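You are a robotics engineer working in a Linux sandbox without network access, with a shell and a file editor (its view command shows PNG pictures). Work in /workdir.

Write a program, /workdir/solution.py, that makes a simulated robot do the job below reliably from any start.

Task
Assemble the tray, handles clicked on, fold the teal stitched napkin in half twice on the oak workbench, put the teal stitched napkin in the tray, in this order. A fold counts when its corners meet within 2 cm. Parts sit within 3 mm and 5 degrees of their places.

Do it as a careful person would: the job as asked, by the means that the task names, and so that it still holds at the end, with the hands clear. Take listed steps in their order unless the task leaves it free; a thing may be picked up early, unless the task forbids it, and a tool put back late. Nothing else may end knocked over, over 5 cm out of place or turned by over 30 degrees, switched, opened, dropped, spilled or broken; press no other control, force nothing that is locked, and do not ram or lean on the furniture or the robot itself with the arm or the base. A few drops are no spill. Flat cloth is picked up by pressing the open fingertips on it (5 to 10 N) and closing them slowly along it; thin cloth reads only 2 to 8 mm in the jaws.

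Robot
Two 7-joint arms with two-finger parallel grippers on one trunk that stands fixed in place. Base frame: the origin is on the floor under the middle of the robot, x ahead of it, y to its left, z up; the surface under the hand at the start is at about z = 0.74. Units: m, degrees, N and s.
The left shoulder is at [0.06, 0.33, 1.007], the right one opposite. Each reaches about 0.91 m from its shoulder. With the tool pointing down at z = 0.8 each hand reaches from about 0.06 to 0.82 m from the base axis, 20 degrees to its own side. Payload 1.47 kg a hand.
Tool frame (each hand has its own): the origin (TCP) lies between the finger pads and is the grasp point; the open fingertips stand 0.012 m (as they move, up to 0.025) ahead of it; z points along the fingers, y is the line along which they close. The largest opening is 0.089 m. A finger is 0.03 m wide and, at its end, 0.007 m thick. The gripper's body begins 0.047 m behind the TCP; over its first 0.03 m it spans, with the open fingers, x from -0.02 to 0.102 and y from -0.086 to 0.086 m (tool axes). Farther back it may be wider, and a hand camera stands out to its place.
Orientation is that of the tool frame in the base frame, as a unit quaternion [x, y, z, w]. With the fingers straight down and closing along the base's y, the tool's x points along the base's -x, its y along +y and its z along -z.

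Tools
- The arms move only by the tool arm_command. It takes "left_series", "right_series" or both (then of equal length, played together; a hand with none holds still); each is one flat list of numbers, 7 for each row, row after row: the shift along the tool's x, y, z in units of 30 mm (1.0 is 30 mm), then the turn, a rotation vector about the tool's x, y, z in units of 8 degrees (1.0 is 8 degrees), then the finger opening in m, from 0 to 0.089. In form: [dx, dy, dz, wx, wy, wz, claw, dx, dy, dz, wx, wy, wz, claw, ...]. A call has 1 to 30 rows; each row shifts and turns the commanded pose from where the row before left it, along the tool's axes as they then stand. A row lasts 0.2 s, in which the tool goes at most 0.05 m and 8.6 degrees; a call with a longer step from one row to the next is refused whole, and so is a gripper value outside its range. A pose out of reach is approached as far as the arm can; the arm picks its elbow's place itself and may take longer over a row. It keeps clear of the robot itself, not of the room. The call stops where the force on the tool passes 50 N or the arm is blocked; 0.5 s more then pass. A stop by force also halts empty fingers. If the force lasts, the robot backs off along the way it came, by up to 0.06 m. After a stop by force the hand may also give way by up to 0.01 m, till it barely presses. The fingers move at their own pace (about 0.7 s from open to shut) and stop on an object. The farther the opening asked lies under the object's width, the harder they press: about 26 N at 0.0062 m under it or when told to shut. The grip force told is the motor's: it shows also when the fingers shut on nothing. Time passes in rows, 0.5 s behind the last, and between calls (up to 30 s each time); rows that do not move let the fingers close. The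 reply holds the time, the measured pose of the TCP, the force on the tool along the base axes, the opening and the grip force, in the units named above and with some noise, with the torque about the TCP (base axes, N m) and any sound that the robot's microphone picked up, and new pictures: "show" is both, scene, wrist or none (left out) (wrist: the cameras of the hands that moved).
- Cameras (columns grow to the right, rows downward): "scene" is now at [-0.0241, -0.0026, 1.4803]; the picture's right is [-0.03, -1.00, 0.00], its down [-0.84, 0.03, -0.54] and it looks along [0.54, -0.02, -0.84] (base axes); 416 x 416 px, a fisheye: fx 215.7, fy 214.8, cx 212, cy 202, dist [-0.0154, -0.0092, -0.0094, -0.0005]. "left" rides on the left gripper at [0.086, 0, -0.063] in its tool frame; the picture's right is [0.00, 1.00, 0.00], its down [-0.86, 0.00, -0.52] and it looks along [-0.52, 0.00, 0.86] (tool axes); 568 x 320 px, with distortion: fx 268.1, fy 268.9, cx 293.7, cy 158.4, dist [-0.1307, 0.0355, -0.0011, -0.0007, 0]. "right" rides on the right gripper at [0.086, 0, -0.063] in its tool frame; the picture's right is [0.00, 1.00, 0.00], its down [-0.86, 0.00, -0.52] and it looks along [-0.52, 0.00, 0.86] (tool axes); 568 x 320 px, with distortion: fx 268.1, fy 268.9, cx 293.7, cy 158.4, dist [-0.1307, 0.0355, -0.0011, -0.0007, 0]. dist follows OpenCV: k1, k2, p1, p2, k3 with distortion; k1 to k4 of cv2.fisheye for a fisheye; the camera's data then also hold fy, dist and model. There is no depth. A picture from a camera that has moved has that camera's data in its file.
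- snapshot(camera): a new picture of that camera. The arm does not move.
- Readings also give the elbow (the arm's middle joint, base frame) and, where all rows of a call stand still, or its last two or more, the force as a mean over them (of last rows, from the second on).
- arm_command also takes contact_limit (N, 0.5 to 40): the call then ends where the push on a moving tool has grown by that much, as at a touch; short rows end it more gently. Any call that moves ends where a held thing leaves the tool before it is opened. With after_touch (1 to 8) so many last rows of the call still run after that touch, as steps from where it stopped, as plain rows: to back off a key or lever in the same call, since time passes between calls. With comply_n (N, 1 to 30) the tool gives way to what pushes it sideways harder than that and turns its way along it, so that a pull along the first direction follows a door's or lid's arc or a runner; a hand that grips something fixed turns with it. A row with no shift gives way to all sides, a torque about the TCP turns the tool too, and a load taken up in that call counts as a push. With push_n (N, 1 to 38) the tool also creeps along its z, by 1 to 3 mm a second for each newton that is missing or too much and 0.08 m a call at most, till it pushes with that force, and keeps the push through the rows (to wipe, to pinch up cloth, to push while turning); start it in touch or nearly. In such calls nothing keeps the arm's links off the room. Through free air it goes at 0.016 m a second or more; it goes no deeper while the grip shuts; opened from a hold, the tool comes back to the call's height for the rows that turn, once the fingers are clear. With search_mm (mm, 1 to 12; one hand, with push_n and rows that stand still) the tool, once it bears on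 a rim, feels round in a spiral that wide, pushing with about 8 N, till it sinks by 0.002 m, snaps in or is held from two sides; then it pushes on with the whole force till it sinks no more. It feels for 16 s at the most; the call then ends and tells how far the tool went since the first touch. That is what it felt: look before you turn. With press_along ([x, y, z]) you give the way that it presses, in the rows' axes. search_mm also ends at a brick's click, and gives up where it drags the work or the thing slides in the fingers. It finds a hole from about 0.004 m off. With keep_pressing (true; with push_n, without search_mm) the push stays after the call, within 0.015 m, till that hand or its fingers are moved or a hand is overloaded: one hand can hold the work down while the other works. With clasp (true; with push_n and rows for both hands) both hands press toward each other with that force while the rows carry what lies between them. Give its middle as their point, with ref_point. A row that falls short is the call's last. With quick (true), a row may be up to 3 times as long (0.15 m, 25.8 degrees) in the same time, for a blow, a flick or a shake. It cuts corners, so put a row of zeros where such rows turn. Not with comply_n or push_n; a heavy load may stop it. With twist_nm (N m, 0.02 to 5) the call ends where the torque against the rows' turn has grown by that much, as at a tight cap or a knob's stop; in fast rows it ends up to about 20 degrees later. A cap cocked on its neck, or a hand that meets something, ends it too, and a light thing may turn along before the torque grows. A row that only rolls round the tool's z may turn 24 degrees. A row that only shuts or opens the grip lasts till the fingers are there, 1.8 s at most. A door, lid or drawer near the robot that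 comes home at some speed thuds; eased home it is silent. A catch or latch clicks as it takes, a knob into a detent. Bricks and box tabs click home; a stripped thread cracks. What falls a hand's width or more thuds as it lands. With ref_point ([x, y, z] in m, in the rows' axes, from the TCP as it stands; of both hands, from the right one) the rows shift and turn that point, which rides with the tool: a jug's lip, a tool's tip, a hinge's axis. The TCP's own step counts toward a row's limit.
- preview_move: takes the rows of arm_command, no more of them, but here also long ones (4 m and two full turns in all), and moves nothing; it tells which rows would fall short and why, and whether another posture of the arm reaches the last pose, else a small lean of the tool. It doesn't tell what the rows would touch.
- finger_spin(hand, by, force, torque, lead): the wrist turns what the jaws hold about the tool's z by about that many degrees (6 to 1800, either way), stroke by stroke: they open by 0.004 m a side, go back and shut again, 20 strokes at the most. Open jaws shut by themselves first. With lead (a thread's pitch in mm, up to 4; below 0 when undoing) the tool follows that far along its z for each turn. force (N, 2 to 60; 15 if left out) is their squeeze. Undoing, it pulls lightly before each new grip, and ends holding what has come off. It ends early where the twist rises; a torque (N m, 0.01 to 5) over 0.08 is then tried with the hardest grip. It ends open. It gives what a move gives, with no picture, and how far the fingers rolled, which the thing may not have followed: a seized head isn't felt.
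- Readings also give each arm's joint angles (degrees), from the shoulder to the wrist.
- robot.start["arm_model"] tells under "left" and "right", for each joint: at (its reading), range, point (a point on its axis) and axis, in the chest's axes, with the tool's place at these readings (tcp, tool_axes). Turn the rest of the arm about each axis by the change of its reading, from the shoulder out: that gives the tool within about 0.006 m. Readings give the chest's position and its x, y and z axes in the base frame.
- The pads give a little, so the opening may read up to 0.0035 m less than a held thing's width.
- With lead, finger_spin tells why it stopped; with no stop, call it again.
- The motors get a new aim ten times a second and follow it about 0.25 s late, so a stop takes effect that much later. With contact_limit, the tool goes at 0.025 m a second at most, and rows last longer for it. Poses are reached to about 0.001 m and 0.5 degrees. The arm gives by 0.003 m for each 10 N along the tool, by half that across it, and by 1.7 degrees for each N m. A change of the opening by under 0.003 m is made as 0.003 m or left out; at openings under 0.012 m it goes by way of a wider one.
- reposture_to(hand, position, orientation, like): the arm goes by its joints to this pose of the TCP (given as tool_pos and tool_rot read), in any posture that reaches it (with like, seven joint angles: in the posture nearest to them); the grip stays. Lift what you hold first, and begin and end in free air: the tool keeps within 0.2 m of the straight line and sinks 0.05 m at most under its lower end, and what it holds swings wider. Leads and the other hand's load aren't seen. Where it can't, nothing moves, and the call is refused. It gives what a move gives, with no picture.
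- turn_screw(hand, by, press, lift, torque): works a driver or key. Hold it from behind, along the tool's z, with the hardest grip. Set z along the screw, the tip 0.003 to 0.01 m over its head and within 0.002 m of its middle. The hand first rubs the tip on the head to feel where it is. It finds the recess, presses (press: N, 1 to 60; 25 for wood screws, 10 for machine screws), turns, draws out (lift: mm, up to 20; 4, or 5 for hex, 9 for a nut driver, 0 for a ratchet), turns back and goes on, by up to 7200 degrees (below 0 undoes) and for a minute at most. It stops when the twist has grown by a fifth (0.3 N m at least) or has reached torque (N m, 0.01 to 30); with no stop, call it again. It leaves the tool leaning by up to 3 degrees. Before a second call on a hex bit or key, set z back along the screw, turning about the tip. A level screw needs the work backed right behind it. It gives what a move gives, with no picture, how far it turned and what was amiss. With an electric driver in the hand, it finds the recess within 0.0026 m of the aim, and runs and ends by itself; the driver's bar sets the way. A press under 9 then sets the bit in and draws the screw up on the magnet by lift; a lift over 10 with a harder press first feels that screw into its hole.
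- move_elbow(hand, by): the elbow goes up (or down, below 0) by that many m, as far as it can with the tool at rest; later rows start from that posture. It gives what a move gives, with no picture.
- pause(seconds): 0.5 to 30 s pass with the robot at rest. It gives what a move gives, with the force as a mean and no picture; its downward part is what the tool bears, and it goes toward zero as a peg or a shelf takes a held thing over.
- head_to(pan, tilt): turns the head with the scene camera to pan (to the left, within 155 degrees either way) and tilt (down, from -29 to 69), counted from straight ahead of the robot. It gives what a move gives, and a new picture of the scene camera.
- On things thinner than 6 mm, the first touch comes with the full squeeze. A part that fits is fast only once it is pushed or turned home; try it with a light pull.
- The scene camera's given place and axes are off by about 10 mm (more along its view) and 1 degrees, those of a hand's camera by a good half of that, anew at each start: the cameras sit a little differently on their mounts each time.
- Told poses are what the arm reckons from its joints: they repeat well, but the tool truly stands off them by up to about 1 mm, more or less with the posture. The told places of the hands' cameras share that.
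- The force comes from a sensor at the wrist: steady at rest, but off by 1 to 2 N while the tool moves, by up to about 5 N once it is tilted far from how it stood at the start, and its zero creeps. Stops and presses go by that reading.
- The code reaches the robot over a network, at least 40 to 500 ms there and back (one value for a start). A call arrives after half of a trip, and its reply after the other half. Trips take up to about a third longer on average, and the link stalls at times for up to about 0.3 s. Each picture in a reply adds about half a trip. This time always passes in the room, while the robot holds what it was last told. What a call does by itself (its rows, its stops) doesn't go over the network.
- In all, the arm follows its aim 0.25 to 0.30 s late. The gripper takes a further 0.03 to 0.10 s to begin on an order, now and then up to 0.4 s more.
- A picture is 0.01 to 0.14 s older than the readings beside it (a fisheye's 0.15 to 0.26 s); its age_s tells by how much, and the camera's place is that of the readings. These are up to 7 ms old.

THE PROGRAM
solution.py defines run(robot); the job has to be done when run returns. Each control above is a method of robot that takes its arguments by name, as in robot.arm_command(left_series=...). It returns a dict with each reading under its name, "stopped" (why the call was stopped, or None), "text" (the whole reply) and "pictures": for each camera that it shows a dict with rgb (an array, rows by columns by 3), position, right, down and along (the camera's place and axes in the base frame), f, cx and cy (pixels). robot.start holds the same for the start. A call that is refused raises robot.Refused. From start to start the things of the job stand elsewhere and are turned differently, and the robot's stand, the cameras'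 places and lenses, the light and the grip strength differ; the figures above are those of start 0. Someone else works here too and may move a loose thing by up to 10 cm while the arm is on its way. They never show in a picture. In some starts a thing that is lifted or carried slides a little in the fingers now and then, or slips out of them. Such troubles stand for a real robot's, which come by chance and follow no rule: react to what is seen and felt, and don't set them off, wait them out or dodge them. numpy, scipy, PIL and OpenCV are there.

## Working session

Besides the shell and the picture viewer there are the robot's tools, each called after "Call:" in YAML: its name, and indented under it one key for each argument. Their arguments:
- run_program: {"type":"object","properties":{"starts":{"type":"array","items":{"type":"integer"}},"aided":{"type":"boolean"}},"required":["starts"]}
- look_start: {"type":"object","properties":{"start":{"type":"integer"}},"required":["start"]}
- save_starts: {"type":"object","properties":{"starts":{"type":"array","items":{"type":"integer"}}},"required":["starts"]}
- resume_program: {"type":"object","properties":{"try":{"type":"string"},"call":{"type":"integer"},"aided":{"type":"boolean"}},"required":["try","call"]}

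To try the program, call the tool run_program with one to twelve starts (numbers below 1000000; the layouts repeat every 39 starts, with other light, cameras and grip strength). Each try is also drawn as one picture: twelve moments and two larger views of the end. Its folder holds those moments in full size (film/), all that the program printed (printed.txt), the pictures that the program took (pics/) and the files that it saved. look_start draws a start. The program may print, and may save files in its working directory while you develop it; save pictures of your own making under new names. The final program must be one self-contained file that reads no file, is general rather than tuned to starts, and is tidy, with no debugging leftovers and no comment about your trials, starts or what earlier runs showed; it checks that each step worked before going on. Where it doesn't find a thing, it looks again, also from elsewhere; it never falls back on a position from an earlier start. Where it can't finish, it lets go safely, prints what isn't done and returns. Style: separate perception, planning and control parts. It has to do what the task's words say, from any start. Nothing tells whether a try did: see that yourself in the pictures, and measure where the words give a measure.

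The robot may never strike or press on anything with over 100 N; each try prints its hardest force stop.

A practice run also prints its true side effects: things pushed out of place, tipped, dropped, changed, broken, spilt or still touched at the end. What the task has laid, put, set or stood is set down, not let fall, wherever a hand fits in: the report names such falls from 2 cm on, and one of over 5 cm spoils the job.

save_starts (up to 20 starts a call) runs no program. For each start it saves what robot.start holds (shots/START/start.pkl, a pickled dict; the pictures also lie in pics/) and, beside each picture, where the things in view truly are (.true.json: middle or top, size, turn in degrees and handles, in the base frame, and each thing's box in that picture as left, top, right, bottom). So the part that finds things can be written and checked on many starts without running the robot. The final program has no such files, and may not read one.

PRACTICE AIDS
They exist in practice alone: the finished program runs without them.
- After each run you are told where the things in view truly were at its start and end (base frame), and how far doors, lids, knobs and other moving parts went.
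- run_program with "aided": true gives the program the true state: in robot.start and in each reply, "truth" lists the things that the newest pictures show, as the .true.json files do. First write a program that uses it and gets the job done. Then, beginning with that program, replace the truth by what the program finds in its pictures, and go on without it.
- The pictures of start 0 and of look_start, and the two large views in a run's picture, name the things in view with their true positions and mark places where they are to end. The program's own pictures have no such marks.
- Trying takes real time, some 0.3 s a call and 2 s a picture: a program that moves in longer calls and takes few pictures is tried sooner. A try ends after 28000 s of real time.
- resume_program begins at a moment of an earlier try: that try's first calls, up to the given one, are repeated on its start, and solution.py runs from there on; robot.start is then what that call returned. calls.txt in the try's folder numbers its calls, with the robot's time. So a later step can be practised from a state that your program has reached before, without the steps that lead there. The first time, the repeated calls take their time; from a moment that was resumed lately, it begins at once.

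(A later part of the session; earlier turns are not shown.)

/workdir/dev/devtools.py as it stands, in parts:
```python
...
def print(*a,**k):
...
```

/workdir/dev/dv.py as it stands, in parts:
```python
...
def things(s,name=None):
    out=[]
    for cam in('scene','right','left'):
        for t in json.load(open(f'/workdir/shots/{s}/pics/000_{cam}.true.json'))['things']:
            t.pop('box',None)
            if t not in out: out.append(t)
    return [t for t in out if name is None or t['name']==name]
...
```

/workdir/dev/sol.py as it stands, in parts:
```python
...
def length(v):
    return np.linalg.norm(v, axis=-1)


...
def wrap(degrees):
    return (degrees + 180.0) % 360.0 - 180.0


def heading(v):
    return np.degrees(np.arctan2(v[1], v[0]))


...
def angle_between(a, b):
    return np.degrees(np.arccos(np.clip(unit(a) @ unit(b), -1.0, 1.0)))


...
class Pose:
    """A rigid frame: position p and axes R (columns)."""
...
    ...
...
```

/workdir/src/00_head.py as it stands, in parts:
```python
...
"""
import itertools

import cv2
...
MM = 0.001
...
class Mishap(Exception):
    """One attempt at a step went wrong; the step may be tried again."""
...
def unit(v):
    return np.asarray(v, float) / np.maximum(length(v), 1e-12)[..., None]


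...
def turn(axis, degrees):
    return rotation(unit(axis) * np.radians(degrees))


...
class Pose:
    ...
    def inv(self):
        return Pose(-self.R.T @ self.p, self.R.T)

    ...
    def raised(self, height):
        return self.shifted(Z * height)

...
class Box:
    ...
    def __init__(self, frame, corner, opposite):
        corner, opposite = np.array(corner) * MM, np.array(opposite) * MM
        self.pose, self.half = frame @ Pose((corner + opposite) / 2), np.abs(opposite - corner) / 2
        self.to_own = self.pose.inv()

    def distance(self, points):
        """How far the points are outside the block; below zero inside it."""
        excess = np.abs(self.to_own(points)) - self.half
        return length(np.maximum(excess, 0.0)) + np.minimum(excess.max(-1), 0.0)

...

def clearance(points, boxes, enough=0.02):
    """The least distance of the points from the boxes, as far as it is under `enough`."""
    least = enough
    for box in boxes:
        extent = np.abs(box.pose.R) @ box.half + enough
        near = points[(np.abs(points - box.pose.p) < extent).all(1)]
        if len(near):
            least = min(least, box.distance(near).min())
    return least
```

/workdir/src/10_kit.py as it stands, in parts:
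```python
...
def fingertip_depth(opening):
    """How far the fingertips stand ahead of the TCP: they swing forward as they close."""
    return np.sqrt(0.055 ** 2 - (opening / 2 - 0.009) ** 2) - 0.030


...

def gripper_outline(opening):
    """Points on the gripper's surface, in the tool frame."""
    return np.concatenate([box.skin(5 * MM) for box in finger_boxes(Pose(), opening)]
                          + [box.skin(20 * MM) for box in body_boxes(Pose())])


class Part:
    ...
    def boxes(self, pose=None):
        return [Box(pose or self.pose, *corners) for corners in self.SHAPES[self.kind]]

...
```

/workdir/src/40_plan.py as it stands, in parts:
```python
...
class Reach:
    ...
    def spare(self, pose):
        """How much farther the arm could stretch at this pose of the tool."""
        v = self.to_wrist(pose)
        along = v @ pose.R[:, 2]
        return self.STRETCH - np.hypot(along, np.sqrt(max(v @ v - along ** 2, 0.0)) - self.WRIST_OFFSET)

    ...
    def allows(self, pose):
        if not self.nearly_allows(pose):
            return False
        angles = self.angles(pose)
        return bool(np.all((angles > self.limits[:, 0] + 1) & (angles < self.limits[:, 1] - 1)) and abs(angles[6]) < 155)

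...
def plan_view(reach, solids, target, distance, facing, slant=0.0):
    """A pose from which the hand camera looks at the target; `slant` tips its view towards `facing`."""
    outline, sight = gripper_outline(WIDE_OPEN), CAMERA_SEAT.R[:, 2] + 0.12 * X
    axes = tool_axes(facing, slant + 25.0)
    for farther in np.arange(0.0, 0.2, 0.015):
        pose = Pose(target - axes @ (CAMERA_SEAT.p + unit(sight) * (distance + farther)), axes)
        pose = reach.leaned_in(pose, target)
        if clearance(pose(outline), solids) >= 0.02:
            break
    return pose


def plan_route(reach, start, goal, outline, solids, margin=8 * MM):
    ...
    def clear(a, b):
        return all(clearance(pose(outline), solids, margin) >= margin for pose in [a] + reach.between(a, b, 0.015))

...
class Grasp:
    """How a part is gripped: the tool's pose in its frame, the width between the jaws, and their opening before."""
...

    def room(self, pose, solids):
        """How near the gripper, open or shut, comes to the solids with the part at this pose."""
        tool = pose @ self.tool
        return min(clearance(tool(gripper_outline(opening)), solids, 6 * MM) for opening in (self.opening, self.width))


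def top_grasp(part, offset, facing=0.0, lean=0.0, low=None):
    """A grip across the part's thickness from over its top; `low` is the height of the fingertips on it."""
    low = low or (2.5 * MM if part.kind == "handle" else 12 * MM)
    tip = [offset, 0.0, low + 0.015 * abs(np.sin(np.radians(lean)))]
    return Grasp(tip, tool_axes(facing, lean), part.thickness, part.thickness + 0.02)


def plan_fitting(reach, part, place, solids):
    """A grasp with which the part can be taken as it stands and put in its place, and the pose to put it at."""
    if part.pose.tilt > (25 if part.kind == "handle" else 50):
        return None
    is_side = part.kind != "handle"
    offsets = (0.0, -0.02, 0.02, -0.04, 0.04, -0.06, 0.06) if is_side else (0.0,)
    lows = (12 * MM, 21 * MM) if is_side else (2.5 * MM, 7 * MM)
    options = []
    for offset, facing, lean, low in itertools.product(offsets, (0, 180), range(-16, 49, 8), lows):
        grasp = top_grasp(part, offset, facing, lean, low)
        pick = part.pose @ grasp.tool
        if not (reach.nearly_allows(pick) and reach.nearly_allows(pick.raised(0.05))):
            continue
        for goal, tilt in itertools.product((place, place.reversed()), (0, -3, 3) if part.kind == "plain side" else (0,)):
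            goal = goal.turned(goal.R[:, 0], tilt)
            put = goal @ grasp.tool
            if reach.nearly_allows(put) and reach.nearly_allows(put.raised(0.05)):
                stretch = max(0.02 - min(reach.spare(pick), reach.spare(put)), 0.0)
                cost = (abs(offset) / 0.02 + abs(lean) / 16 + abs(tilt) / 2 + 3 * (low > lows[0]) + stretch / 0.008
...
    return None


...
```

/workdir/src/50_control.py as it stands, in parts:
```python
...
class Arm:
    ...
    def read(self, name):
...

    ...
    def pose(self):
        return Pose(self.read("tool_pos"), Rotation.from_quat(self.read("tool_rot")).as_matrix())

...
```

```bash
                        + (reach.roll(pick) / 90) ** 2 + (reach.roll(put) / 90) ** 2)
                options.append((cost, grasp, goal))
    for _, grasp, goal in sorted(options, key=lambda option: option[0])[:150]:
        if all(grasp.room(pose, solids) > MM and reach.allows(pose @ grasp.tool) for pose in (part.pose, goal)):
            return grasp, goal
    return None


def loose_grasps(part):
    """Ways to grip a part that lies anyhow, each with its cost and whether it can be handed over from it."""
    if part.kind == "handle":
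        holds = [(7 * Z, X, 44), (17.7 * Z, Z, 35.5), (7 * Z, Y, 10), (33 * Z, Y, 5)]
    else:
        holds = ([(17 * Z + x * X, Z, 34) for x in (0, -70, 70)]
                 + [(z * Z + x * X, Y, 6) for x in (0, -35, 35, -70, 70) for z in (10, 24)])
    down = -part.pose.R[2]
    for (centre, closing, width), spin, way in itertools.product(holds, (0, -12, 12, -25, 25, -38, 38), (-1, 1)):
        if abs(closing @ down) > 0.65:
            continue
        approach = turn(closing, spin) @ unit(down - (down @ closing) * closing)
        axes = np.c_[np.cross(way * closing, approach), way * closing, approach]
        if part.kind == "handle":
            passable = closing is X and axes[2, 0] < 0 and -0.45 < approach[2] and abs(approach[2]) < 0.35
        else:
            passable = closing is Z and abs(approach[0]) < 0.3 and centre @ axes[:, 0] > -1
        for depth, aside, slack in itertools.product((3.0, 1.5, 0.0, -1.5), (0, -6, 6, -12, 12), (20, 10)):
            tip = (centre + depth * approach + aside * axes[:, 0]) * MM
            cost = (abs(spin) / 15 + (3 - depth) / 1.5 + abs(aside) / 6 + (20 - slack) / 8
                    + 3 * abs(closing @ down) + abs(centre[0]) / 50 + 5 * (not passable))
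            yield cost, Grasp(tip, axes, width * MM, (width + slack) * MM), passable


def plan_loose_grasp(reach, part, solids):
    """The best grasp on a lying part and whether it can be handed over from it."""
    reachable = {}
    for _, grasp, passable in sorted(loose_grasps(part), key=lambda option: option[0]):
        tool = part.pose @ grasp.tool
        key = np.round(tool.R, 3).tobytes(), round(grasp.tool.p[0] / 0.035)
        if key not in reachable:
            reachable[key] = reach.allows(tool) and reach.nearly_allows(tool.raised(0.04))
        if reachable[key] and grasp.room(part.pose, solids) > 0.8 * MM:
            return grasp, passable
    raise Mishap(f"there is no room to grip the {part.kind}")


def plan_handover(part, grasp, spot):
    """Where the right hand holds the part out, and the left hand's grasp on it there."""
    held = Pose(spot + Z * 0.055, turn(X, -45))
    held = max((held, held.reversed()), key=lambda pose: (pose @ grasp.tool).p[2] - pose(part.centre)[2])
    if part.kind == "handle":
        return held, top_grasp(part, 0.0, 0 if held.R[0, 0] > 0 else 180, low=4 * MM)
    away = -np.sign(grasp.tool.R[0, 0])
    offset = grasp.tool(Z * 0.024)[0] + away * 0.07
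    return held, top_grasp(part, offset, 0 if away > 0 else 180, low=14 * MM)


def plan_spot(bench, kit, part):
    """A free place on the bench that both hands reach with ease."""
    points, room = bench
    needed = 0.07 if part.kind == "handle" else 0.125
    for other in kit.parts:
        if other is not part:
            room = np.minimum(room, length((points - other.middle)[:, :2]) - (0.02 if other.kind == "handle" else 0.1))
    cost = length((points[:, :2] - [0.42, -0.06]) * [1.5, 1.0]) + 10 * np.maximum(needed - room, 0.0)
    return at_level(points[np.argmin(cost)], kit.level)
E
cat > src/50_control.py <<'E'


# ======================================================================================
# Control
# ======================================================================================
class Link:
    """The robot's controls, and what it last told."""

    def __init__(self, robot):
        self.robot, self.readings, self.reply = robot, dict(robot.start), {}

    def call(self, control, **arguments):
        try:
            self.reply = getattr(self.robot, control)(**arguments)
        except self.robot.Refused as refusal:
            raise Mishap(f"{control} was refused: {refusal}") from None
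        self.readings.update(self.reply)
        return self.reply

    def play(self, rows_of, **options):
        """Run each hand's rows, all together. Tells whether they ended at a touch."""
        count = len(next(iter(rows_of.values())))
        for first in range(0, count, 30):
            series = {f"{arm.hand}_series": np.ravel(rows[first:first + 30]).tolist() for arm, rows in rows_of.items()}
            reply = self.call("arm_command", **series, **options)
            stopped = reply["stopped"] or ""
            if "as much as was asked" in stopped:
                return True
            if "left the tool" in stopped:
                raise Dropped("what was held slipped out of the fingers")
            if stopped and "search_mm" not in options:
                raise Mishap(stopped)
            if any("out of reach" in key for key in reply):
                raise FellShort("the arm fell short of a pose")
        return False

    def move(self, goals_of, step=0.045, rest=0, **options):
        """Take each hand through its goals, in step with the other."""
        paths = {arm: [arm.pose] for arm in goals_of}
        for goals in zip(*goals_of.values()):
            count = max(len(arm.reach.between(paths[arm][-1], goal, step)) for arm, goal in zip(paths, goals))
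            for arm, goal in zip(paths, goals):
                paths[arm] += arm.reach.between(paths[arm][-1], goal, step, count)
        return self.play({arm: arm.rows(path) + arm.still(rest) for arm, path in paths.items()}, **options)


class Dropped(Mishap):
    pass


class FellShort(Mishap):
    pass


class Arm:
    """One arm with its gripper and its camera."""

    def __init__(self, link, hand):
        self.link, self.hand = link, hand
        self.reach, self.lens = Reach(link.readings, hand), Lens()
        self.opening = min(WIDE_OPEN, self.width)

    def read(self, name):
        return self.link.readings[f"{self.hand}_{name}"]

    @property
    def pose(self):
        return Pose(self.read("tool_pos"), Rotation.from_quat(self.read("tool_rot")).as_matrix())

    @property
    def force(self):
        return np.array(self.read("force"))

    @property
    def width(self):
        return self.read("grip_width")

    @property
    def is_wound_up(self):
        return abs(self.read("joint angles")[2]) > 60

    def boxes(self):
        return finger_boxes(self.pose, self.width) + body_boxes(self.pose)

    def rows(self, path):
        changes = [a.inv() @ b for a, b in zip(path, path[1:])]
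        return [[*(change.p / 0.03), *(np.degrees(rotation_vector(change.R)) / 8.0), self.opening] for change in changes]

    def still(self, count):
        return [[0.0] * 6 + [self.opening]] * count

    def move(self, *goals, **options):
        return self.link.move({self: goals}, **options)

    def settle_at(self, goal):
        """Take out what is left of the error after a move to the goal."""
        for _ in range(2):
            if length(goal.p - self.pose.p) < 0.5 * MM and length(rotation_vector(goal.R @ self.pose.R.T)) < 0.004:
                break
            self.move(goal, rest=2)

    def feel_towards(self, goal, force, step=3 * MM):
        """Go slowly towards the goal; tells whether the tool touched something on the way."""
        return self.move(goal, step=step, contact_limit=force)

    def press_down(self, force, rows=4, **options):
        along = (self.pose.R.T @ -Z).tolist()
        self.link.play({self: self.still(rows)}, push_n=force, press_along=along, **options)

    def grip(self, opening):
        self.opening = float(np.clip(opening, 0.0, WIDE_OPEN))
        self.link.play({self: self.still(1)})

    def reposture(self, goal):
        """Go to the pose with the elbow up and the wrist in the middle of its range."""
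        like = np.clip(self.reach.angles(goal), *self.reach.limits.T)
        self.link.call("reposture_to", hand=self.hand, position=goal.p.tolist(),
                       orientation=Rotation.from_matrix(goal.R).as_quat().tolist(), like=like.tolist())

    def look(self):
        picture = self.link.call("snapshot", camera=self.hand)["pictures"][self.hand]
        return View(picture, self.lens, self.width)


class Workplace:
    """Both arms and the head at the bench, with what is known to stand on it."""

    def __init__(self, robot):
        self.link = Link(robot)
        self.left, self.right = Arm(self.link, "left"), Arm(self.link, "right")
        self.head_lens, self.kit = Lens(), None

    def other(self, arm):
        return self.right if arm is self.left else self.left

    def solids(self, without=None):
        return self.kit.solids(without) if self.kit else []

    def parking(self, arm):
        return Pose([0.48, 0.52 * np.sign(arm.reach.shoulder[1]), BENCH_LEVEL + 0.24], tool_axes(0))

    def park(self, arm):
        self.travel(arm, self.parking(arm))

    def travel(self, arm, goal, carrying=None, rest=0):
        """Go to the goal clear of everything; `carrying` is the held part and its grasp."""
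        outline, part = gripper_outline(max(arm.opening, arm.width)), None
        if carrying:
            part, grasp = carrying
            outline = np.r_[outline, grasp.tool.inv()(part.outline)]
        solids = self.solids(part) + self.other(arm).boxes()
        if not carrying and arm.is_wound_up:
            self.unwind(arm)
        try:
            arm.move(*plan_route(arm.reach, arm.pose, goal, outline, solids), rest=rest)
        except FellShort:
            if not carrying:
                self.unwind(arm)
            arm.move(*plan_route(arm.reach, arm.pose, goal, outline, solids), rest=rest)

    def unwind(self, arm):
        """Rise into free air and bring the elbow back up."""
        high = Pose(at_level(arm.pose.p, max(arm.pose.p[2], BENCH_LEVEL + 0.2)), arm.pose.R)
        try:
            arm.move(high)
        except FellShort:
            pass
        outward = at_level(arm.pose.p - arm.reach.shoulder, 0.0)
        above = arm.reach.shoulder + unit(outward) * np.clip(length(outward), 0.4, 0.6)
        arm.reposture(Pose(at_level(above, high.p[2]), tool_axes(heading(outward))))

    def look_at(self, arm, target, distance, facing=None, slant=0.0):
        facing = heading(target - arm.reach.shoulder) if facing is None else facing
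        self.travel(arm, plan_view(arm.reach, self.solids(), target, distance, facing, slant), rest=2)
        return arm.look()

    def overview(self, pan=0.0, tilt=55.0):
        self.link.call("head_to", pan=pan, tilt=tilt)
        self.link.call("pause", seconds=0.5)
        return View(self.link.call("snapshot", camera="scene")["pictures"]["scene"], self.head_lens)
E
cat > src/60_tray.py <<'E'


# ======================================================================================
# The job: the tray
# ======================================================================================
class TrayBuilder:
    """Fits the four sides and the two handles; the right hand does the fitting."""

    ATTEMPTS = 9

    def __init__(self, place):
        self.place, self.arm, self.helper = place, place.right, place.left
        self.bench = None

    @property
    def kit(self):
        return self.place.kit

    # ---- getting to know the scene ----------------------------------------------------
    def survey(self):
        for arm in (self.helper, self.arm):
            arm.reposture(self.place.parking(arm))
        self.retry(self.find_kit)
        self.retry(self.calibrate_helper)
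        self.find_handles()

    def find_kit(self, attempt):
        self.place.park(self.arm)
        view = self.place.overview(pan=(-5, -25, 15)[attempt % 3])
        pose = spot_kit(view, np.array([0.68, -0.05, 0.0]), 0.3, np.arange(-180.0, 180.0, 4.0))
        if pose is None:
            raise Mishap("the tray kit is not in sight")
        self.place.kit, self.bench = Kit(pose), free_bench(view, BENCH_LEVEL)
        middle, ahead = pose(Z * Kit.FLOOR), heading(pose.p - self.arm.reach.shoulder)
        views = [self.place.look_at(self.arm, middle, distance, ahead + turned, slant)
                 for distance, turned, slant in ((0.29, -100, -20), (0.2, -20, -10), (0.24, 70, 0))]
        pose, share = calibrate(views, self.kit, (30, 30, 2, 5))
        if share < 0.5:
            raise Mishap("the tray's base was not made out")
        self.place.kit = Kit(pose)

    def calibrate_helper(self, attempt):
        self.place.park(self.arm)
        middle, ahead = self.kit.pose(Z * Kit.FLOOR), heading(self.kit.pose.p - self.helper.reach.shoulder)
        views = [self.place.look_at(self.helper, middle, distance, ahead + turned + 10 * attempt, slant)
                 for distance, turned, slant in ((0.3, 35, 5), (0.2, -25, -10))]
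        self.place.park(self.helper)
        if calibrate(views, self.kit, (0.3, 0.3, 0.3, 0.1))[1] < 0.5:
            self.find_kit(attempt)
            raise Mishap("the left hand did not make out the tray's base")

    def find_handles(self):
        """Note roughly where the handles that are in sight lie."""
        for target, distance, turned in (((0, -0.2), 0.36, 0), ((-0.08, -0.36), 0.3, 25), ((0.08, -0.3), 0.3, -25),
                                         ((0, 0), 0.36, 0), ((-0.2, -0.15), 0.36, 0), ((0, -0.55), 0.36, 0)):
            if len(self.kit.handles) == 2:
                return
            view = self.place.look_at(self.arm, self.kit.pose([*target, 0.0]), distance, self.kit.pose.yaw + turned)
            for point in spot_handles(view, self.kit.level + 8 * MM):
                if len(self.kit.handles) < 2 and all(length((point - h.middle)[:2]) > 0.045 for h in self.kit.handles):
                    handle = Part("handle", Pose(point - Z * 17 * MM))
                    self.kit.handles.append(handle)
                    if not self.measure_handle(handle, point):
                        self.kit.handles.remove(handle)

    def measure_handle(self, handle, near):
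        """Look closely at the handle from two sides; tells whether it was found."""
        ahead, views = heading(near - self.arm.reach.shoulder), []
        others = [other.pose for other in self.kit.handles if other is not handle]
        for aside, slant in ((-22, -8), (22, 12), (0, -28)):
            pose = plan_view(self.arm.reach, self.place.solids(), near, 0.17, ahead, slant)
            self.place.travel(self.arm, self.arm.reach.leaned_in(pose.turned(direction(ahead), aside, near), near), rest=2)
            views.append(self.arm.look())
            pose = len(views) > 1 and find_handle(views, near, self.kit, others, handle)
            if pose:
                handle.pose = pose
                return True
        return False

    def locate_handle(self, handle):
        if self.measure_handle(handle, handle.middle):
            return
        lost_at, others = handle.middle, [other for other in self.kit.handles if other is not handle]
        for shift in ((0, 0), (-0.15, 0.1), (-0.15, -0.2), (0.1, 0.15), (0.1, -0.2)):
            view = self.place.look_at(self.arm, at_level(lost_at + [*shift, 0.0], self.kit.level), 0.36)
            for point in spot_handles(view, self.kit.level + 8 * MM):
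                if all(length((point - other.middle)[:2]) > 0.04 for other in others) and self.measure_handle(handle, point):
                    return
        raise Mishap("a handle is not in sight")

    def locate_side(self, side):
        """Look along the side's top from either side of it."""
        middle, views = side.pose(Z * 0.034), []
        facing = min((side.pose.yaw, side.pose.yaw + 180), key=lambda f: abs(wrap(f - heading(middle - self.arm.reach.shoulder))))
        for aside in (-14, 14):
            pose = plan_view(self.arm.reach, self.place.solids(), middle, 0.21, facing, -5).turned(direction(facing), aside, middle)
            self.place.travel(self.arm, self.arm.reach.leaned_in(pose, middle), rest=2)
            views.append(self.arm.look())
        pose, share = fit_standing_side(views, side, side.pose, self.kit.uprights(side), (5, 4, 3, 0.5, 2, 3))
        if share < 0.45:
            raise Mishap(f"a {side.kind} is not in sight")
        side.pose = pose

    def locate(self, part):
        self.locate_handle(part) if part.kind == "handle" else self.locate_side(part)

    # ---- the steps --------------------------------------------------------------------
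    def retry(self, step, *arguments):
        """Try a step until it works, letting go of things after each mishap."""
        for attempt in range(self.ATTEMPTS):
            try:
                return step(*arguments, attempt)
            except Mishap as mishap:
                print(f"Trying again: {mishap}.")
                reason = mishap
                self.come_clear()
        raise Failed(reason)

    def come_clear(self):
        for arm in (self.helper, self.arm):
            if arm.opening < 0.015:
                arm.grip(arm.width + 0.02)
        if length(self.helper.pose.p - self.place.parking(self.helper).p) > 0.05:
            self.helper.move(self.helper.pose.shifted(-0.05 * self.helper.pose.R[:, 2]))
            self.place.park(self.helper)

    def fit_sides(self):
        for handle in self.kit.handles:
            self.retry(self.clear_base_of, handle)
        for side in self.kit.sides:
            self.retry(self.fit, side)

    def fit_handles(self):
        for seat in Kit.SEATS:
            self.find_handles()
            loose = [handle for handle in self.kit.handles if not handle.fitted]
            if not loose:
                raise Failed("a handle was not found")
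            handle = min(loose, key=lambda h: h.pose.tilt)
            handle.place = seat
            self.retry(self.fit, handle)

    def clear_base_of(self, handle, attempt):
        if attempt:
            self.locate(handle)
        if np.abs(self.kit.pose.inv()(handle.pose(handle.outline))[:, :2]).max(1).min() < 0.105:
            self.stand_up(handle)

    def fit(self, part, attempt):
        for _ in range(6):
            self.locate(part)
            if self.is_home(part):
                part.fitted = True
                return
            plan = plan_fitting(self.arm.reach, part, self.kit.pose @ part.place, self.place.solids(part))
            self.insert(part, *plan) if plan else self.stand_up(part)
        raise Mishap(f"a {part.kind} did not stay in its place")

    def is_home(self, part):
        off = (self.kit.pose @ part.place).inv() @ part.pose
        return length(off.p) < 2.2 * MM and off.tilt < 4.5 and abs(off.R[1, 0]) < 0.05

    # ---- handling ---------------------------------------------------------------------
    def take(self, arm, part, grasp):
        tool = part.pose @ grasp.tool
        arm.opening = grasp.opening
        above = tool.shifted(-0.035 * tool.R[:, 2] if part.pose.tilt > 10 else Z * 0.035)
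        self.place.travel(arm, above, rest=1)
        arm.settle_at(above)
        if arm.feel_towards(tool, 6, 5 * MM) and length(arm.pose.p - tool.p) > 4 * MM:
            arm.move(above)
            raise Mishap(f"the fingers met something on the way to a {part.kind}")
        arm.grip(0.0)
        if abs(arm.width - grasp.width) > 3.5 * MM:
            arm.grip(grasp.opening)
            arm.move(above)
            raise Mishap(f"the fingers missed a {part.kind}")

    def carry(self, arm, part, grasp, pose):
        """Take the held part to the pose; if it slips out, note where that was."""
        try:
            self.place.travel(arm, pose @ grasp.tool, (part, grasp), rest=2)
        finally:
            part.pose = arm.pose @ grasp.tool.inv()

    def set_down(self, arm, part, grasp, pose):
        """Lower the held part on to what is under the pose and leave it there."""
        self.carry(arm, part, grasp, pose.raised(0.012))
        arm.feel_towards((pose @ grasp.tool).raised(-2 * MM), 3, 1.5 * MM)
        self.release(arm, part, grasp)

    def release(self, arm, part, grasp):
        part.pose = arm.pose @ grasp.tool.inv()
        arm.grip(grasp.opening)
        arm.move(arm.pose.raised(0.055))

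    def stand_up(self, part):
        """Take a part that lies and stand it on the free bench; if that can't be done in one go, lay it there."""
        grasp, passable = plan_loose_grasp(self.arm.reach, part, self.place.solids(part))
        spot = plan_spot(self.bench, self.kit, part)
        self.take(self.arm, part, grasp)
        if not passable:
            laid = part.pose.turned(Z, 180 - heading(part.pose.R[:, 2]))
            lowest = min(laid(part.outline)[:, 2].min(), (laid @ grasp.tool)(gripper_outline(grasp.width))[:, 2].min())
            self.set_down(self.arm, part, grasp, laid.shifted(spot - at_level(laid(part.centre), lowest)))
            return
        held, second = plan_handover(part, grasp, spot)
        self.carry(self.arm, part, grasp, held)
        self.hand_over(part, grasp, second)
        self.set_down(self.helper, part, second, Pose(spot, turn(Z, held.yaw)))
        self.place.park(self.helper)

    def hand_over(self, part, grasp, second):
        tool = part.pose @ second.tool
        ready = tool.shifted(-0.06 * tool.R[:, 2])
        self.helper.opening = second.opening
        self.place.travel(self.helper, ready.shifted([0.0, 0.04, 0.0]))
        self.helper.move(ready, rest=2)
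        if part.kind == "handle":
            views = [self.helper.look(), self.arm.look()]
            pose, _, share = fit_handle([BrassPatch(view, part.middle, self.arm.boxes()) for view in views], part.pose)
            if share > 0.7:
                part.pose = pose
                tool = pose @ second.tool
        self.helper.move(tool.shifted(-0.04 * tool.R[:, 2]))
        self.helper.feel_towards(tool, 6, 5 * MM)
        self.helper.grip(0.0)
        if abs(self.helper.width - second.width) > 3 * MM:
            raise Mishap(f"the left hand missed a {part.kind}")
        self.arm.grip(grasp.opening)
        self.arm.move(self.arm.pose.shifted(-0.05 * self.arm.pose.R[:, 2]), self.arm.pose.shifted([0.0, -0.16, 0.08]))

    def insert(self, part, grasp, goal):
        came_from, in_kit = part.pose, self.kit.pose.inv() @ goal
        entry = {"plain side": 4, "notched side": 34, "handle": 18}[part.kind] * MM
        self.take(self.arm, part, grasp)
        self.carry(self.arm, part, grasp, goal.raised(entry + 0.012))
        pose, share = fit_tray([self.arm.look()], self.kit, without=None)
        if share > 0.4:
            self.kit.move_to(pose)
        home = self.kit.pose @ in_kit @ grasp.tool
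        self.arm.move(home.raised(entry + 3 * MM), rest=2)
        self.arm.settle_at(home.raised(entry + 3 * MM))
        if self.push_home(home, 30 if part.kind == "handle" else 10):
            self.release(self.arm, part, grasp)
        else:
            self.arm.move(home.raised(entry + 0.012))
            self.set_down(self.arm, part, grasp, came_from)
            raise Mishap(f"a {part.kind} did not go home")

    def push_home(self, home, force):
        """Lower the held part into its place, feeling for the way in where it catches."""
        def gap():
            return self.arm.pose.p[2] - home.p[2]

        for feel in range(4):
            self.arm.feel_towards(self.arm.pose.raised(-gap() - 4 * MM), 5)
            if gap() < 1.5 * MM:
                break
            self.arm.press_down(force, search_mm=4)
        self.arm.press_down(force)
        return gap() < 1.5 * MM
E
cat > src/90_run.py <<'E'


def run(robot):
    place = Workplace(robot)
    tray = TrayBuilder(place)
    steps = [("looking over the bench", tray.survey), ("fitting the tray's sides", tray.fit_sides),
             ("clicking the handles on", tray.fit_handles)]
    for done, (_, step) in enumerate(steps):
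        try:
            step()
        except (Failed, Mishap) as reason:
            print(f"Stopped: {reason}. Not done: {', '.join(name for name, _ in steps[done:])}.")
            return
E
cat > dev/devtools.py <<'E'

# ---- development only ----
import builtins, pickle, time, os, json, traceback, functools
_log=open('log.txt','w'); _S={'n':0,'t':0.0,'truth':[],'meta':{}}
def print(*a,**k):
    builtins.print(f"[{_S['n']} {_S['t']:.0f}]",*a,file=_log,flush=True,**k)
def truth(name): return [t for t in _S['truth'] if name in t['name']]
def mm(v): return np.round(np.asarray(v)*1000,1).tolist()
def fp(p): return None if p is None else f"{mm(p.p)} yaw {p.yaw:.1f} tilt {p.tilt:.1f}"
def variant():
    import fcntl
    with open('/workdir/dev/queue.txt','r+') as f:
        fcntl.flock(f,fcntl.LOCK_EX); ls=f.read().split('\n'); f.seek(0); f.truncate(); f.write('\n'.join(ls[1:]))
    print('VARIANT',ls[0]); return eval('dict('+ls[0]+')')
_known=('stopped','text','clock','pictures','truth','chest position','chest axes','head pan, tilt','arm_model')
class Recorder:
    def __init__(s,robot):
        s.r=robot; s.Refused=robot.Refused; s.start=dict(robot.start)
        if 'arm_model' not in s.start: s.start['arm_model']=pickle.load(open('/workdir/shots/0/start.pkl','rb'))['arm_model']
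        _S['truth']=s.start.get('truth',[]); s.meta=open('meta.jsonl','w')
    def __getattr__(s,name):
        def f(**k):
            _S['n']+=1
            try: r=getattr(s.r,name)(**k)
            except s.Refused as e: print('REFUSED',name,e); raise
            _S['t']=r.get('clock',_S['t'])
            if r.get('pictures'): _S['truth']=r.get('truth',[])
            odd={q:v for q,v in r.items() if q not in _known and not q.startswith(('left_','right_'))}
            opts={q:v for q,v in k.items() if not q.endswith('series') and q not in('press_along','like','orientation')}
            hands=[h for h in('left','right') if h+'_series' in k or k.get('hand')==h]
            if name!='snapshot': print('  .',name[:5],opts or '',*[f"{h[0]}{mm(r[h+'_tool_pos'])} F{r[h+'_force']} w{r[h+'_grip_width']*1000:.1f} J{np.round(r[h+'_joint angles']).astype(int).tolist()}".replace(', ',',') for h in hands],(r['stopped'] or '')[:90])
            if odd: print('ODD',odd)
            s.meta.write(json.dumps(dict(n=_S['n'],name=name,t=_S['t'],w={h:r.get(h+'_grip_width') for h in('left','right')},truth=r.get('truth') if r.get('pictures') else None))+'\n'); s.meta.flush()
            return r
        return f
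def trace(owner,name,after=None,before=None):
    g=globals(); fn=g[name] if owner is None else getattr(owner,name)
    @functools.wraps(fn)
    def w(*a,**k):
        if before: print('>',name,before(*a,**k))
        t=time.process_time(); r=fn(*a,**k)
        if after:
            try: print('<',name,after(r,*a,**k),f'({time.process_time()-t:.1f}s)')
            except Exception: print('trace error',traceback.format_exc()[-300:])
        return r
    if owner is None: g[name]=w
    else: setattr(owner,name,w)
def near_truth(name,p):
    ts=truth(name)
    if not ts: return 'no truth'
    t=min(ts,key=lambda t:length(np.array(t['centre'])-p)); return f"err {mm(p-np.array(t['centre']))} true yaw {t['yaw']} tilt {t['tilt']}"
def keep_state(place,tag):
    pickle.dump(dict(kit=place.kit and (place.kit.pose.p,place.kit.pose.R,[(q.kind,q.pose.p,q.pose.R,q.fitted) for q in place.kit.parts]),lens={a:(l.error,l.bench_colour) for a,l in(('left',place.left.lens),('right',place.right.lens),('scene',place.head_lens))}),open(f'state_{tag}.pkl','wb'))
trace(None,'calibrate',lambda r,v,kit,d:f"{mm(v[0].lens.error[:3])} {np.degrees(v[0].lens.error[3:]).round(2)} share {r[1]:.2f} {near_truth('napkin tray',r[0](Z*0.010))} yaw {r[0].yaw:.2f}")
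trace(None,'fit_tray',lambda r,v,kit,*a,**k:f"share {r[1]:.2f} d {mm(r[0].p-kit.pose.p)} {r[0].yaw:.2f} {near_truth('napkin tray',r[0](Z*0.010))}")
trace(None,'fit_standing_side',lambda r,v,side,*a,**k:f"share {r[1]:.2f} {fp(r[0])} {near_truth(side.kind.split()[0],r[0](Z*(0.017 if 'plain' in side.kind else 0.021)))}")
trace(None,'find_handle',lambda r,*a,**k:r and f"{fp(r)} {near_truth('handle',r(Z*0.018))}")
trace(None,'fit_handle',lambda r,*a,**k:f"cost {r[1]:.0f} share {r[2]:.2f} {fp(r[0])} {near_truth('handle',r[0](Z*0.018))}")
trace(None,'plan_fitting',lambda r,reach,part,*a:r and f"{part.kind} tip {mm(r[0].tool(Z*0.0245))} lean {angle_between(r[0].tool.R[:,2],-Z):.0f} tilt {r[1].tilt:.0f} spare {reach.spare(r[1]@r[0].tool)*1000:.0f} roll {reach.roll(part.pose@r[0].tool):.0f} {reach.roll(r[1]@r[0].tool):.0f} goal {mm((r[1]@r[0].tool).p)}")
trace(None,'plan_loose_grasp',lambda r,reach,part,*a:f"{r[1]} w {mm(r[0].width)} op {mm(r[0].opening)} tip {mm(r[0].tool(Z*fingertip_depth(r[0].width)))} z {r[0].tool.R[:,2].round(2)} roll {reach.roll(part.pose@r[0].tool):.0f}")
trace(None,'plan_spot',lambda r,*a:mm(r))
trace(TrayBuilder,'is_home',lambda r,s,p:f"{r} {p.kind} {fp((s.kit.pose@p.place).inv()@p.pose)}")
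trace(TrayBuilder,'push_home',lambda r,s,h,f:f"{r} off {mm(s.arm.pose.p-h.p)}",lambda s,h,f:mm(s.arm.pose.p-h.p))
trace(TrayBuilder,'survey',lambda r,s:keep_state(s.place,'survey'))
trace(TrayBuilder,'fit_sides',lambda r,s:keep_state(s.place,'sides'))
trace(TrayBuilder,'fit_handles',lambda r,s:keep_state(s.place,'handles'))
_run=run
def run(robot):
    try: (globals().get('experiment') or _run)(Recorder(robot))
    except Exception: print('CRASH',traceback.format_exc())
    print('END')
E
cat > dev/build.sh <<'E'
#!/bin/bash
# usage: build.sh            final build
#        build.sh dev [x.py] build with logging (and an experiment)
cd /workdir
if [ -z "$1" ]; then cat src/*.py > solution.py; else shift; cat src/*.py dev/devtools.py "$@" > solution.py; fi
cat src/*.py > dev/sol.py
python3 -m py_compile solution.py
E
dev/build.sh dev
cat > dev/t_plan.py <<'E'
from dv import *
d=ld('shots/0/start.pkl'); R=Reach(d,'right'); L=Reach(d,'left')
for T in[(0.588,-0.175),(0.588,-0.025),(0.638,0.025),(0.688,-0.175),(0.688,-0.075),(0.688,0.025)]:
    kit=Kit(Pose([*T,0.74])); print(T)
    hs=[Part('handle',Pose([0.40,-0.06,0.74]),s) for s in Kit.SEATS]
    for p in kit.sides+hs:
        t=time.time(); r=plan_fitting(R,p,kit.pose@p.place,kit.solids(p))
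        if r is None: print('  NONE',p.kind); continue
        g,goal=r; print('  ',p.kind,(g.tool(Z*0.0245)*1000).round(),round(angle_between(g.tool.R[:,2],-Z)),round(goal.tilt),round(R.spare(goal@g.tool)*1000),round(R.roll(p.pose@g.tool)),round(R.roll(goal@g.tool)),R.angles(goal@g.tool).round(),round(time.time()-t,1))
        p.pose=kit.pose@p.place; p.fitted=True
kit=Kit(Pose([0.688,-0.025,0.74]))
for yaw in range(0,360,45):
    h=Part('handle',Pose([0.82,-0.45,0.7458],turn(Z,yaw)@turn(X,97))); t=time.time()
    g,ok=plan_loose_grasp(R,h,kit.solids()); print(yaw,ok,g.width,g.opening,(g.tool(Z*fingertip_depth(g.width))*1000).round(1),round(angle_between((h.pose@g.tool).R[:,2],-Z)),round(R.roll(h.pose@g.tool)),round(time.time()-t,1))
    if ok:
        held,s=plan_handover(h,g,np.array([0.42,-0.06,0.74])); a,b=held@g.tool,held@s.tool
        print('    ',R.allows(a),L.allows(b),R.angles(a).round(),L.angles(b).round(),'floor',clearance(a(gripper_outline(0.064)),kit.solids(),0.1).round(3),clearance(b(gripper_outline(0.03)),kit.solids(),0.1).round(3),'mutual',clearance(a(gripper_outline(0.044)),finger_boxes(b,0.03)+body_boxes(b),0.1).round(4))
E
python3 dev/t_plan.py
```

```text
(0.588, -0.175)
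   plain side [ 0.  0. 12.] 0 0 93 4 76 [ 14.  43.   0.  86.  -0.  51. -76.] 0.2
   plain side [ 0.  0. 12.] 0 0 252 14 71 [ 19.  17.   0. 128.  -0.  35. -71.] 0.2
   notched side [ 0.  0. 12.] 0 0 145 -1 -24 [ 24.  34.   0. 101.  -0.  45.  24.] 0.1
   notched side [ 0.  0. 12.] 0 0 191 9 -8 [  8.  26.   0. 114.  -0.  40.   8.] 0.1
   handle [0. 0. 3.] 0 0 144 -38 -24 [ 24.  32.   0. 101.  -0.  47.  24.] 0.0
   handle [0. 0. 3.] 0 0 190 -38 -8 [  8.  25.   0. 113.  -0.  42.   8.] 0.0
(0.588, -0.025)
   plain side [ 0.  0. 12.] 0 0 41 -12 63 [ 27.  55.   0.  64.  -0.  61. -63.] 0.2
   plain side [ 0.  0. 12.] 0 0 184 -2 56 [ 34.  27.   0. 112.  -0.  41. -56.] 0.2
   notched side [ 0.  0. 12.] 0 0 69 -17 -36 [36. 48.  0. 77. -0. 55. 36.] 0.1
   notched side [ 0.  0. 12.] 0 0 151 -7 -23 [ 23.  33.   0. 103.  -0.  44.  23.] 0.1
   handle [0. 0. 3.] 0 0 68 -38 -36 [36. 47.  0. 76. -0. 57. 36.] 0.0
   handle [0. 0. 3.] 0 0 150 -38 -23 [ 23.  31.   0. 103.  -0.  46.  23.] 0.0
(0.638, 0.025)
   plain side [-0.  0. 18.] 24 0 19 -19 70 [ 22.  64.   0.  51.  26.  58. -81.] 0.1
   plain side [ 0.  0. 12.] 0 0 115 -7 54 [ 36.  39.   0.  93.  -0.  49. -54.] 0.1
   notched side [-0.  0. 14.] 8 0 28 -21 -39 [39. 59.  0. 57. -6. 57. 42.] 0.1
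   notched side [ 0.  0. 12.] 0 0 85 -12 -25 [25. 45.  0. 83. -0. 53. 25.] 0.1
   handle [-0.  0.  5.] 8 0 28 -42 -39 [39. 58.  0. 57. -6. 58. 41.] 0.0
   handle [0. 0. 3.] 0 0 84 -38 -25 [25. 43.  0. 82. -0. 54. 25.] 0.0
(0.688, -0.175)
   plain side [-0.  0. 14.] 8 3 18 3 81 [ 10.  63.   0.  51.   8.  62. -84.] 0.1
   plain side [ 0.  0. 12.] 0 0 157 12 74 [ 16.  32.   0. 105.  -0.  43. -74.] 0.1
   notched side [ 0.  0. 12.] 0 0 52 -1 -21 [21. 52.  0. 70. -0. 58. 21.] 0.1
   notched side [ 0.  0. 12.] 0 0 92 7 -7 [ 7. 43.  0. 86. -0. 51.  7.] 0.1
   handle [0. 0. 3.] 0 0 51 -38 -21 [21. 50.  0. 70. -0. 60. 21.] 0.0
   handle [0. 0. 3.] 0 0 91 -38 -7 [ 7. 42.  0. 85. -0. 53.  7.] 0.0
(0.688, -0.075)
   plain side [-0.  0. 20.] 32 3 17 -8 82 [ 11.  67.   0.  48.  36.  61. -97.] 0.1
   plain side [ 0.  0. 12.] 0 0 122 3 65 [ 25.  38.   0.  95.  -0.  48. -65.] 0.2
   notched side [-0.  0. 14.] 8 0 43 -11 -30 [29. 55.  0. 65. -5. 53. 32.] 0.1
   notched side [ 0.  0. 12.] 0 0 73 -2 -15 [15. 47.  0. 78. -0. 55. 15.] 0.1
   handle [-0.  0.  5.] 8 0 43 -42 -30 [29. 54.  0. 65. -5. 54. 32.] 0.0
   handle [0. 0. 3.] 0 0 72 -38 -15 [15. 46.  0. 78. -0. 56. 15.] 0.0
(0.688, 0.025)
   plain side [-0.  0. 23.] 48 3 3 -21 79 [  15.   79.    0.   33.   53.   63. -100.] 0.1
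   plain side [ 0.  0. 12.] 0 0 73 -7 57 [ 33.  47.   0.  78.  -0.  55. -57.] 0.1
   notched side [-0.  0. 16.] 16 0 17 -21 -38 [ 38.  64.   0.  51. -12.  53.  44.] 0.1
   notched side [ 0.  0. 12.] 0 0 39 -11 -23 [23. 55.  0. 64. -0. 61. 23.] 0.1
   handle [-0.  0.  7.] 16 0 17 -46 -38 [ 38.  63.   0.  51. -12.  54.  44.] 0.0
   handle [0. 0. 3.] 0 0 39 -38 -23 [23. 54.  0. 63. -0. 63. 23.] 0.0Traceback (most recent call last):
  File "/workdir/dev/t_plan.py", line 14, in <module>
    g,ok=plan_loose_grasp(R,h,kit.solids()); print(yaw,ok,g.width,g.opening,(g.tool(Z*fingertip_depth(g.width))*1000).round(1),round(angle_between((h.pose@g.tool).R[:,2],-Z)),round(R.roll(h.pose@g.tool)),round(time.time()-t,1))
         ~~~~~~~~~~~~~~~~^^^^^^^^^^^^^^^^^^
  File "/workdir/dev/sol.py", line 878, in plan_loose_grasp
    raise Mishap(f"there is no room to grip the {part.kind}")
sol.Mishap: there is no room to grip the handle
```

```bash
cd /workdir; python3 - <<'E'
import sys; sys.path.insert(0,'dev')
from dv import *
out=[]
for s in range(39):
    T=np.array(things(s,'tray')[0]['top'])
    for t in things(s,'brass handle'):
        c=np.array(t['centre']); v=(c-[0.06,-0.33,0])[:2]; d=length(v)
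        if d>0.70: out.append((round(d,3),s,((c-T)[:2]*1000).round().tolist(),c[2],t['tilt'],round(abs(wrap(2*(t['yaw']-heading(v)))/2))))
for o in sorted(out): print(o)
print([ (s,len(things(s,'brass handle'))) for s in range(39) if len(things(s,'brass handle'))!=2])
print(sorted((t['tilt'],s,t['centre'][2]) for s in range(39) for t in things(s,'brass handle') if abs(t['tilt']-97)>6))
E
```

```text
(np.float64(0.701), 10, [100.0, -383.0], np.float64(0.75), 97, 83)
(np.float64(0.702), 11, [122.0, -410.0], np.float64(0.744), 97, 32)
(np.float64(0.706), 12, [57.0, -375.0], np.float64(0.75), 97, 89)
(np.float64(0.706), 26, [72.0, -444.0], np.float64(0.744), 97, 7)
(np.float64(0.714), 18, [63.0, -386.0], np.float64(0.75), 108, 33)
(np.float64(0.717), 28, [86.0, -322.0], np.float64(0.75), 97, 43)
(np.float64(0.721), 15, [87.0, -346.0], np.float64(0.75), 97, 71)
(np.float64(0.721), 16, [74.0, -369.0], np.float64(0.75), 97, 8)
[(3, 1)]
[(0, 33, 0.764), (79, 6, 0.749), (82, 34, 0.748), (82, 36, 0.747), (83, 37, 0.748), (89, 30, 0.757), (105, 35, 0.755), (108, 18, 0.75), (109, 23, 0.748), (109, 32, 0.748), (115, 5, 0.749), (116, 27, 0.749), (120, 31, 0.756)]
```

```bash
cd /workdir; python3 - <<'E'
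s=open('src/00_head.py').read()
s=s.replace("import itertools\n","import functools\nimport itertools\n")
a=s.index('def clearance')
s=s[:a]+'''def keeps_clear(points, boxes, margin):
    """Whether all the points are at least the margin away from all the boxes."""
    low, high = points.min(0) - margin, points.max(0) + margin
    return not any((box.low < high).all() and (box.high > low).all() and box.distance(points).min() < margin
                   for box in boxes)
'''
s=s.replace("""        self.to_own = self.pose.inv()
""","""        self.to_own, extent = self.pose.inv(), np.abs(self.pose.R) @ self.half
        self.low, self.high = self.pose.p - extent, self.pose.p + extent
""")
open('src/00_head.py','w').write(s)
s=open('src/10_kit.py').read()
s=s.replace("def gripper_outline(","@functools.lru_cache(maxsize=64)\ndef gripper_outline(")
open('src/10_kit.py','w').write(s)
s=open('src/40_plan.py').read()
s=s.replace("if clearance(pose(outline), solids) >= 0.02:","if keeps_clear(pose(outline), solids, 0.02):")
s=s.replace("clearance(pose(outline), solids, margin) >= margin","keeps_clear(pose(outline), solids, margin)")
a=s.index('    def room('); b=s.index('def top_grasp')
s=s[:a]+'''    def has_room(self, pose, solids):
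        """Whether the gripper, open and shut, is clear of the solids with the part at this pose."""
        tool = pose @ self.tool
        return all(keeps_clear(tool(gripper_outline(opening)), solids, MM) for opening in (self.width, self.opening))

    def covers(self, points):
        """The share of these points of the part that lie between the pads."""
        local = self.tool.inv()(points)
        return np.mean((np.abs(local[:, 0]) < 14.5 * MM) & (local[:, 2] < fingertip_depth(self.width) - 0.7 * MM))


'''+s[b:]
s=s.replace("grasp.room(pose, solids) > MM and","grasp.has_room(pose, solids) and")
s=s.replace("(0, -3, 3) if","(0, -3, 3, -5, 5) if")
a=s.index('def loose_grasps'); b=s.index('def plan_handover')
s=s[:a]+'''def holds(part):
    """Pairs of faces by which a part can be gripped: their middle, half extent, direction and distance (mm)."""
    if part.kind == "handle":
        return [(7 * Z, (0, 4.5, 6.5), X, 44), (17.7 * Z, (9, 0.3, 0), Z, 35.5), (7 * Z, (9, 0, 6), Y, 10)]
    return ([(17 * Z + x * X, (9, 2.5, 0), Z, 34) for x in (0, -72, 72)]
            + [(z * Z + x * X, (9, 0, 7), Y, 6) for x in (0, -45, 45) for z in (8, 26)])


def can_be_passed_on(part, closing, axes, centre):
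    """Whether a grip leaves the other hand room to take the part from over its top."""
    if part.kind == "handle":
        return closing is X and axes[2, 0] < 0 and -0.35 < axes[2, 2] < 0.5
    return closing is Z and abs(axes[0, 2]) < 0.3 and centre @ axes[:, 0] > -1


def plan_loose_grasp(reach, part, solids):
    """The best grasp on a part that lies anyhow, and whether it can be handed over from it."""
    down, options = -part.pose.R[2], []
    grid = np.array(list(itertools.product((-1, -0.33, 0.33, 1), repeat=3)))
    for (centre, extent, closing, width), spin, skew, way in itertools.product(
            holds(part), (0, -12, 12, -25, 25, -38, 38), (0, -6, 6), (-1, 1)):
        if abs(closing @ down) > 0.7:
            continue
        approach = turn(closing, spin) @ unit(down - (down @ closing) * closing)
        axes = np.c_[np.cross(way * closing, approach), way * closing, approach] @ turn(X, skew)
        tool = part.pose @ Grasp(centre * MM, axes, width * MM, None).tool
        if not (reach.allows(tool) and reach.spare(tool.raised(0.04)) > 8 * MM):
            continue
        passable = can_be_passed_on(part, closing, axes, centre)
        faces = [(centre + side * closing * width / 2 + grid * extent) * MM for side in (-1, 1)]
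        for depth, aside, slack in itertools.product(np.arange(-3.0, 8.0, 1.2), (0, -5, 5, -10, 10, -15, 15), (20, 9)):
            grasp = Grasp((centre + axes @ [aside, 0.0, depth]) * MM, axes, width * MM, (width + slack) * MM)
            covered = min(grasp.covers(face) for face in faces)
            cost = (abs(spin) / 15 + abs(skew) / 5 + abs(aside) / 8 + (20 - slack) / 8 + depth / 10 + 5 * (1 - covered)
                    + 3 * abs(closing @ down) + abs(centre[0]) / 50 + 5 * (not passable))
            if covered > 0.3:
                options.append((cost, grasp, passable))
    for _, grasp, passable in sorted(options, key=lambda option: option[0]):
        if grasp.has_room(part.pose, solids):
            return grasp, passable
    raise Mishap(f"there is no room to grip the {part.kind}")


'''+s[b:]
open('src/40_plan.py','w').write(s)
E
dev/build.sh dev; cat >> dev/dv.py <<'E'
def clearance(P,boxes,e=0.1): return min(b.distance(P).min() for b in boxes)
E
sed -i 's/for T in.*/for T in[(0.688,0.025)]:/; s/0.82,-0.45,0.7458/0.775,-0.45,0.7458/' dev/t_plan.py; python3 dev/t_plan.py
```

```text
(0.688, 0.025)
   plain side [-0.  0. 22.] 40 5 7 -20 77 [ 17.  74.   0.  39.  44.  58. -96.] 0.1
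   plain side [ 0.  0. 12.] 0 0 73 -7 57 [ 33.  47.   0.  78.  -0.  55. -57.] 0.2
   notched side [-0.  0. 16.] 16 0 17 -21 -38 [ 38.  64.   0.  51. -12.  53.  44.] 0.1
   notched side [ 0.  0. 12.] 0 0 39 -11 -23 [23. 55.  0. 64. -0. 61. 23.] 0.1
   handle [-0.  0.  7.] 16 0 17 -46 -38 [ 38.  63.   0.  51. -12.  54.  44.] 0.0
   handle [0. 0. 3.] 0 0 39 -38 -23 [23. 54.  0. 63. -0. 63. 23.] 0.0
0 False 0.044 0.064 [ 0.   3.2 10.9] 25 -89 0.4
45 True 0.044 0.064 [ 0.  -0.6  7.2] 12 142 0.2
     True True [ 11.  17.   0. 141.  90.  62.  24.] [ 37.  16.   0. 132.  88.  34. -41.] floor -0.005 0.042 mutual 0.007
90 False 0.044 0.064 [ 0.  -0.6  7.2] 12 10 0.1
135 True 0.044 0.064 [ 0.  -0.6  7.2] 12 -122 0.3
     True True [ 11.  17.   0. 141.  90.  62.  24.] [ 37.  16.   0. 132.  88.  34. -41.] floor -0.005 0.042 mutual 0.007
180 True 0.044 0.064 [0.  2.1 2.4] 25 -90 0.2
     True True [ 30.   5.   0. 142.  53.  29.  74.] [ 37.  16.   0. 132.  88.  34. -41.] floor 0.055 0.042 mutual -0.0032
225 True 0.044 0.053 [ 0.  -1.4  1.9] 12 -38 0.4
     True True [ 24.   8.   0. 142.  75.  37.  49.] [ 37.  16.   0. 132.  88.  34. -41.] floor 0.041 0.042 mutual 0.007
270 True 0.044 0.064 [ 0.  -0.6  6.9] 12 10 0.4
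     True True [ 25.   7.   0. 142.  74.  37.  51.] [ 37.  16.   0. 132.  88.  34. -41.] floor 0.045 0.042 mutual 0.007
315 True 0.044 0.064 [ 0.  -0.6  6.9] 12 59 0.4
     True True [ 25.   7.   0. 142.  74.  37.  51.] [ 37.  16.   0. 132.  88.  34. -41.] floor 0.045 0.042 mutual 0.007
```

```bash
cd /workdir; python3 - <<'E'
s=open('src/40_plan.py').read()
s=s.replace("-0.35 < axes[2, 2] < 0.5","-0.12 < axes[2, 2] < 0.45")
s=s.replace("""    held = Pose(spot + Z * 0.055, turn(X, -45))
""","""    held = Pose(spot + Z * 0.06, turn(X, -0.55 * angle_between(-grasp.tool.R[:, 2], Z)))
""")
open('src/40_plan.py','w').write(s)
E
dev/build.sh dev; python3 dev/t_plan.py | tail -12
```

```text
45 True 0.044 0.064 [ 0.  -0.6  7.2] 12 142 0.3
     True True [ 20.   9.   0. 142.  83.  46.  39.] [ 30.  19.   0. 134. 102.  50. -59.] floor 0.029 0.024 mutual 0.007
90 False 0.044 0.064 [ 0.  -0.6  7.2] 12 10 0.1
135 True 0.044 0.064 [ 0.  -0.6  7.2] 12 -122 0.3
     True True [ 20.   9.   0. 142.  83.  46.  39.] [ 30.  19.   0. 134. 102.  50. -59.] floor 0.029 0.024 mutual 0.007
180 False 0.044 0.064 [0.  2.1 2.4] 25 90 0.4
225 True 0.044 0.053 [ 0.  -1.4  1.9] 12 -38 0.5
     True True [ 25.   6.   0. 142.  72.  36.  53.] [ 36.  16.   0. 132.  90.  36. -43.] floor 0.05 0.047 mutual 0.007
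270 True 0.044 0.064 [ 0.  -0.6  6.9] 12 10 0.4
     True True [ 26.   6.   0. 142.  71.  36.  54.] [ 36.  16.   0. 132.  90.  36. -43.] floor 0.054 0.047 mutual 0.007
315 True 0.044 0.064 [ 0.  -0.6  6.9] 12 59 0.4
     True True [ 26.   6.   0. 142.  71.  36.  54.] [ 36.  16.   0. 132.  90.  36. -43.] floor 0.054 0.047 mutual 0.007
```

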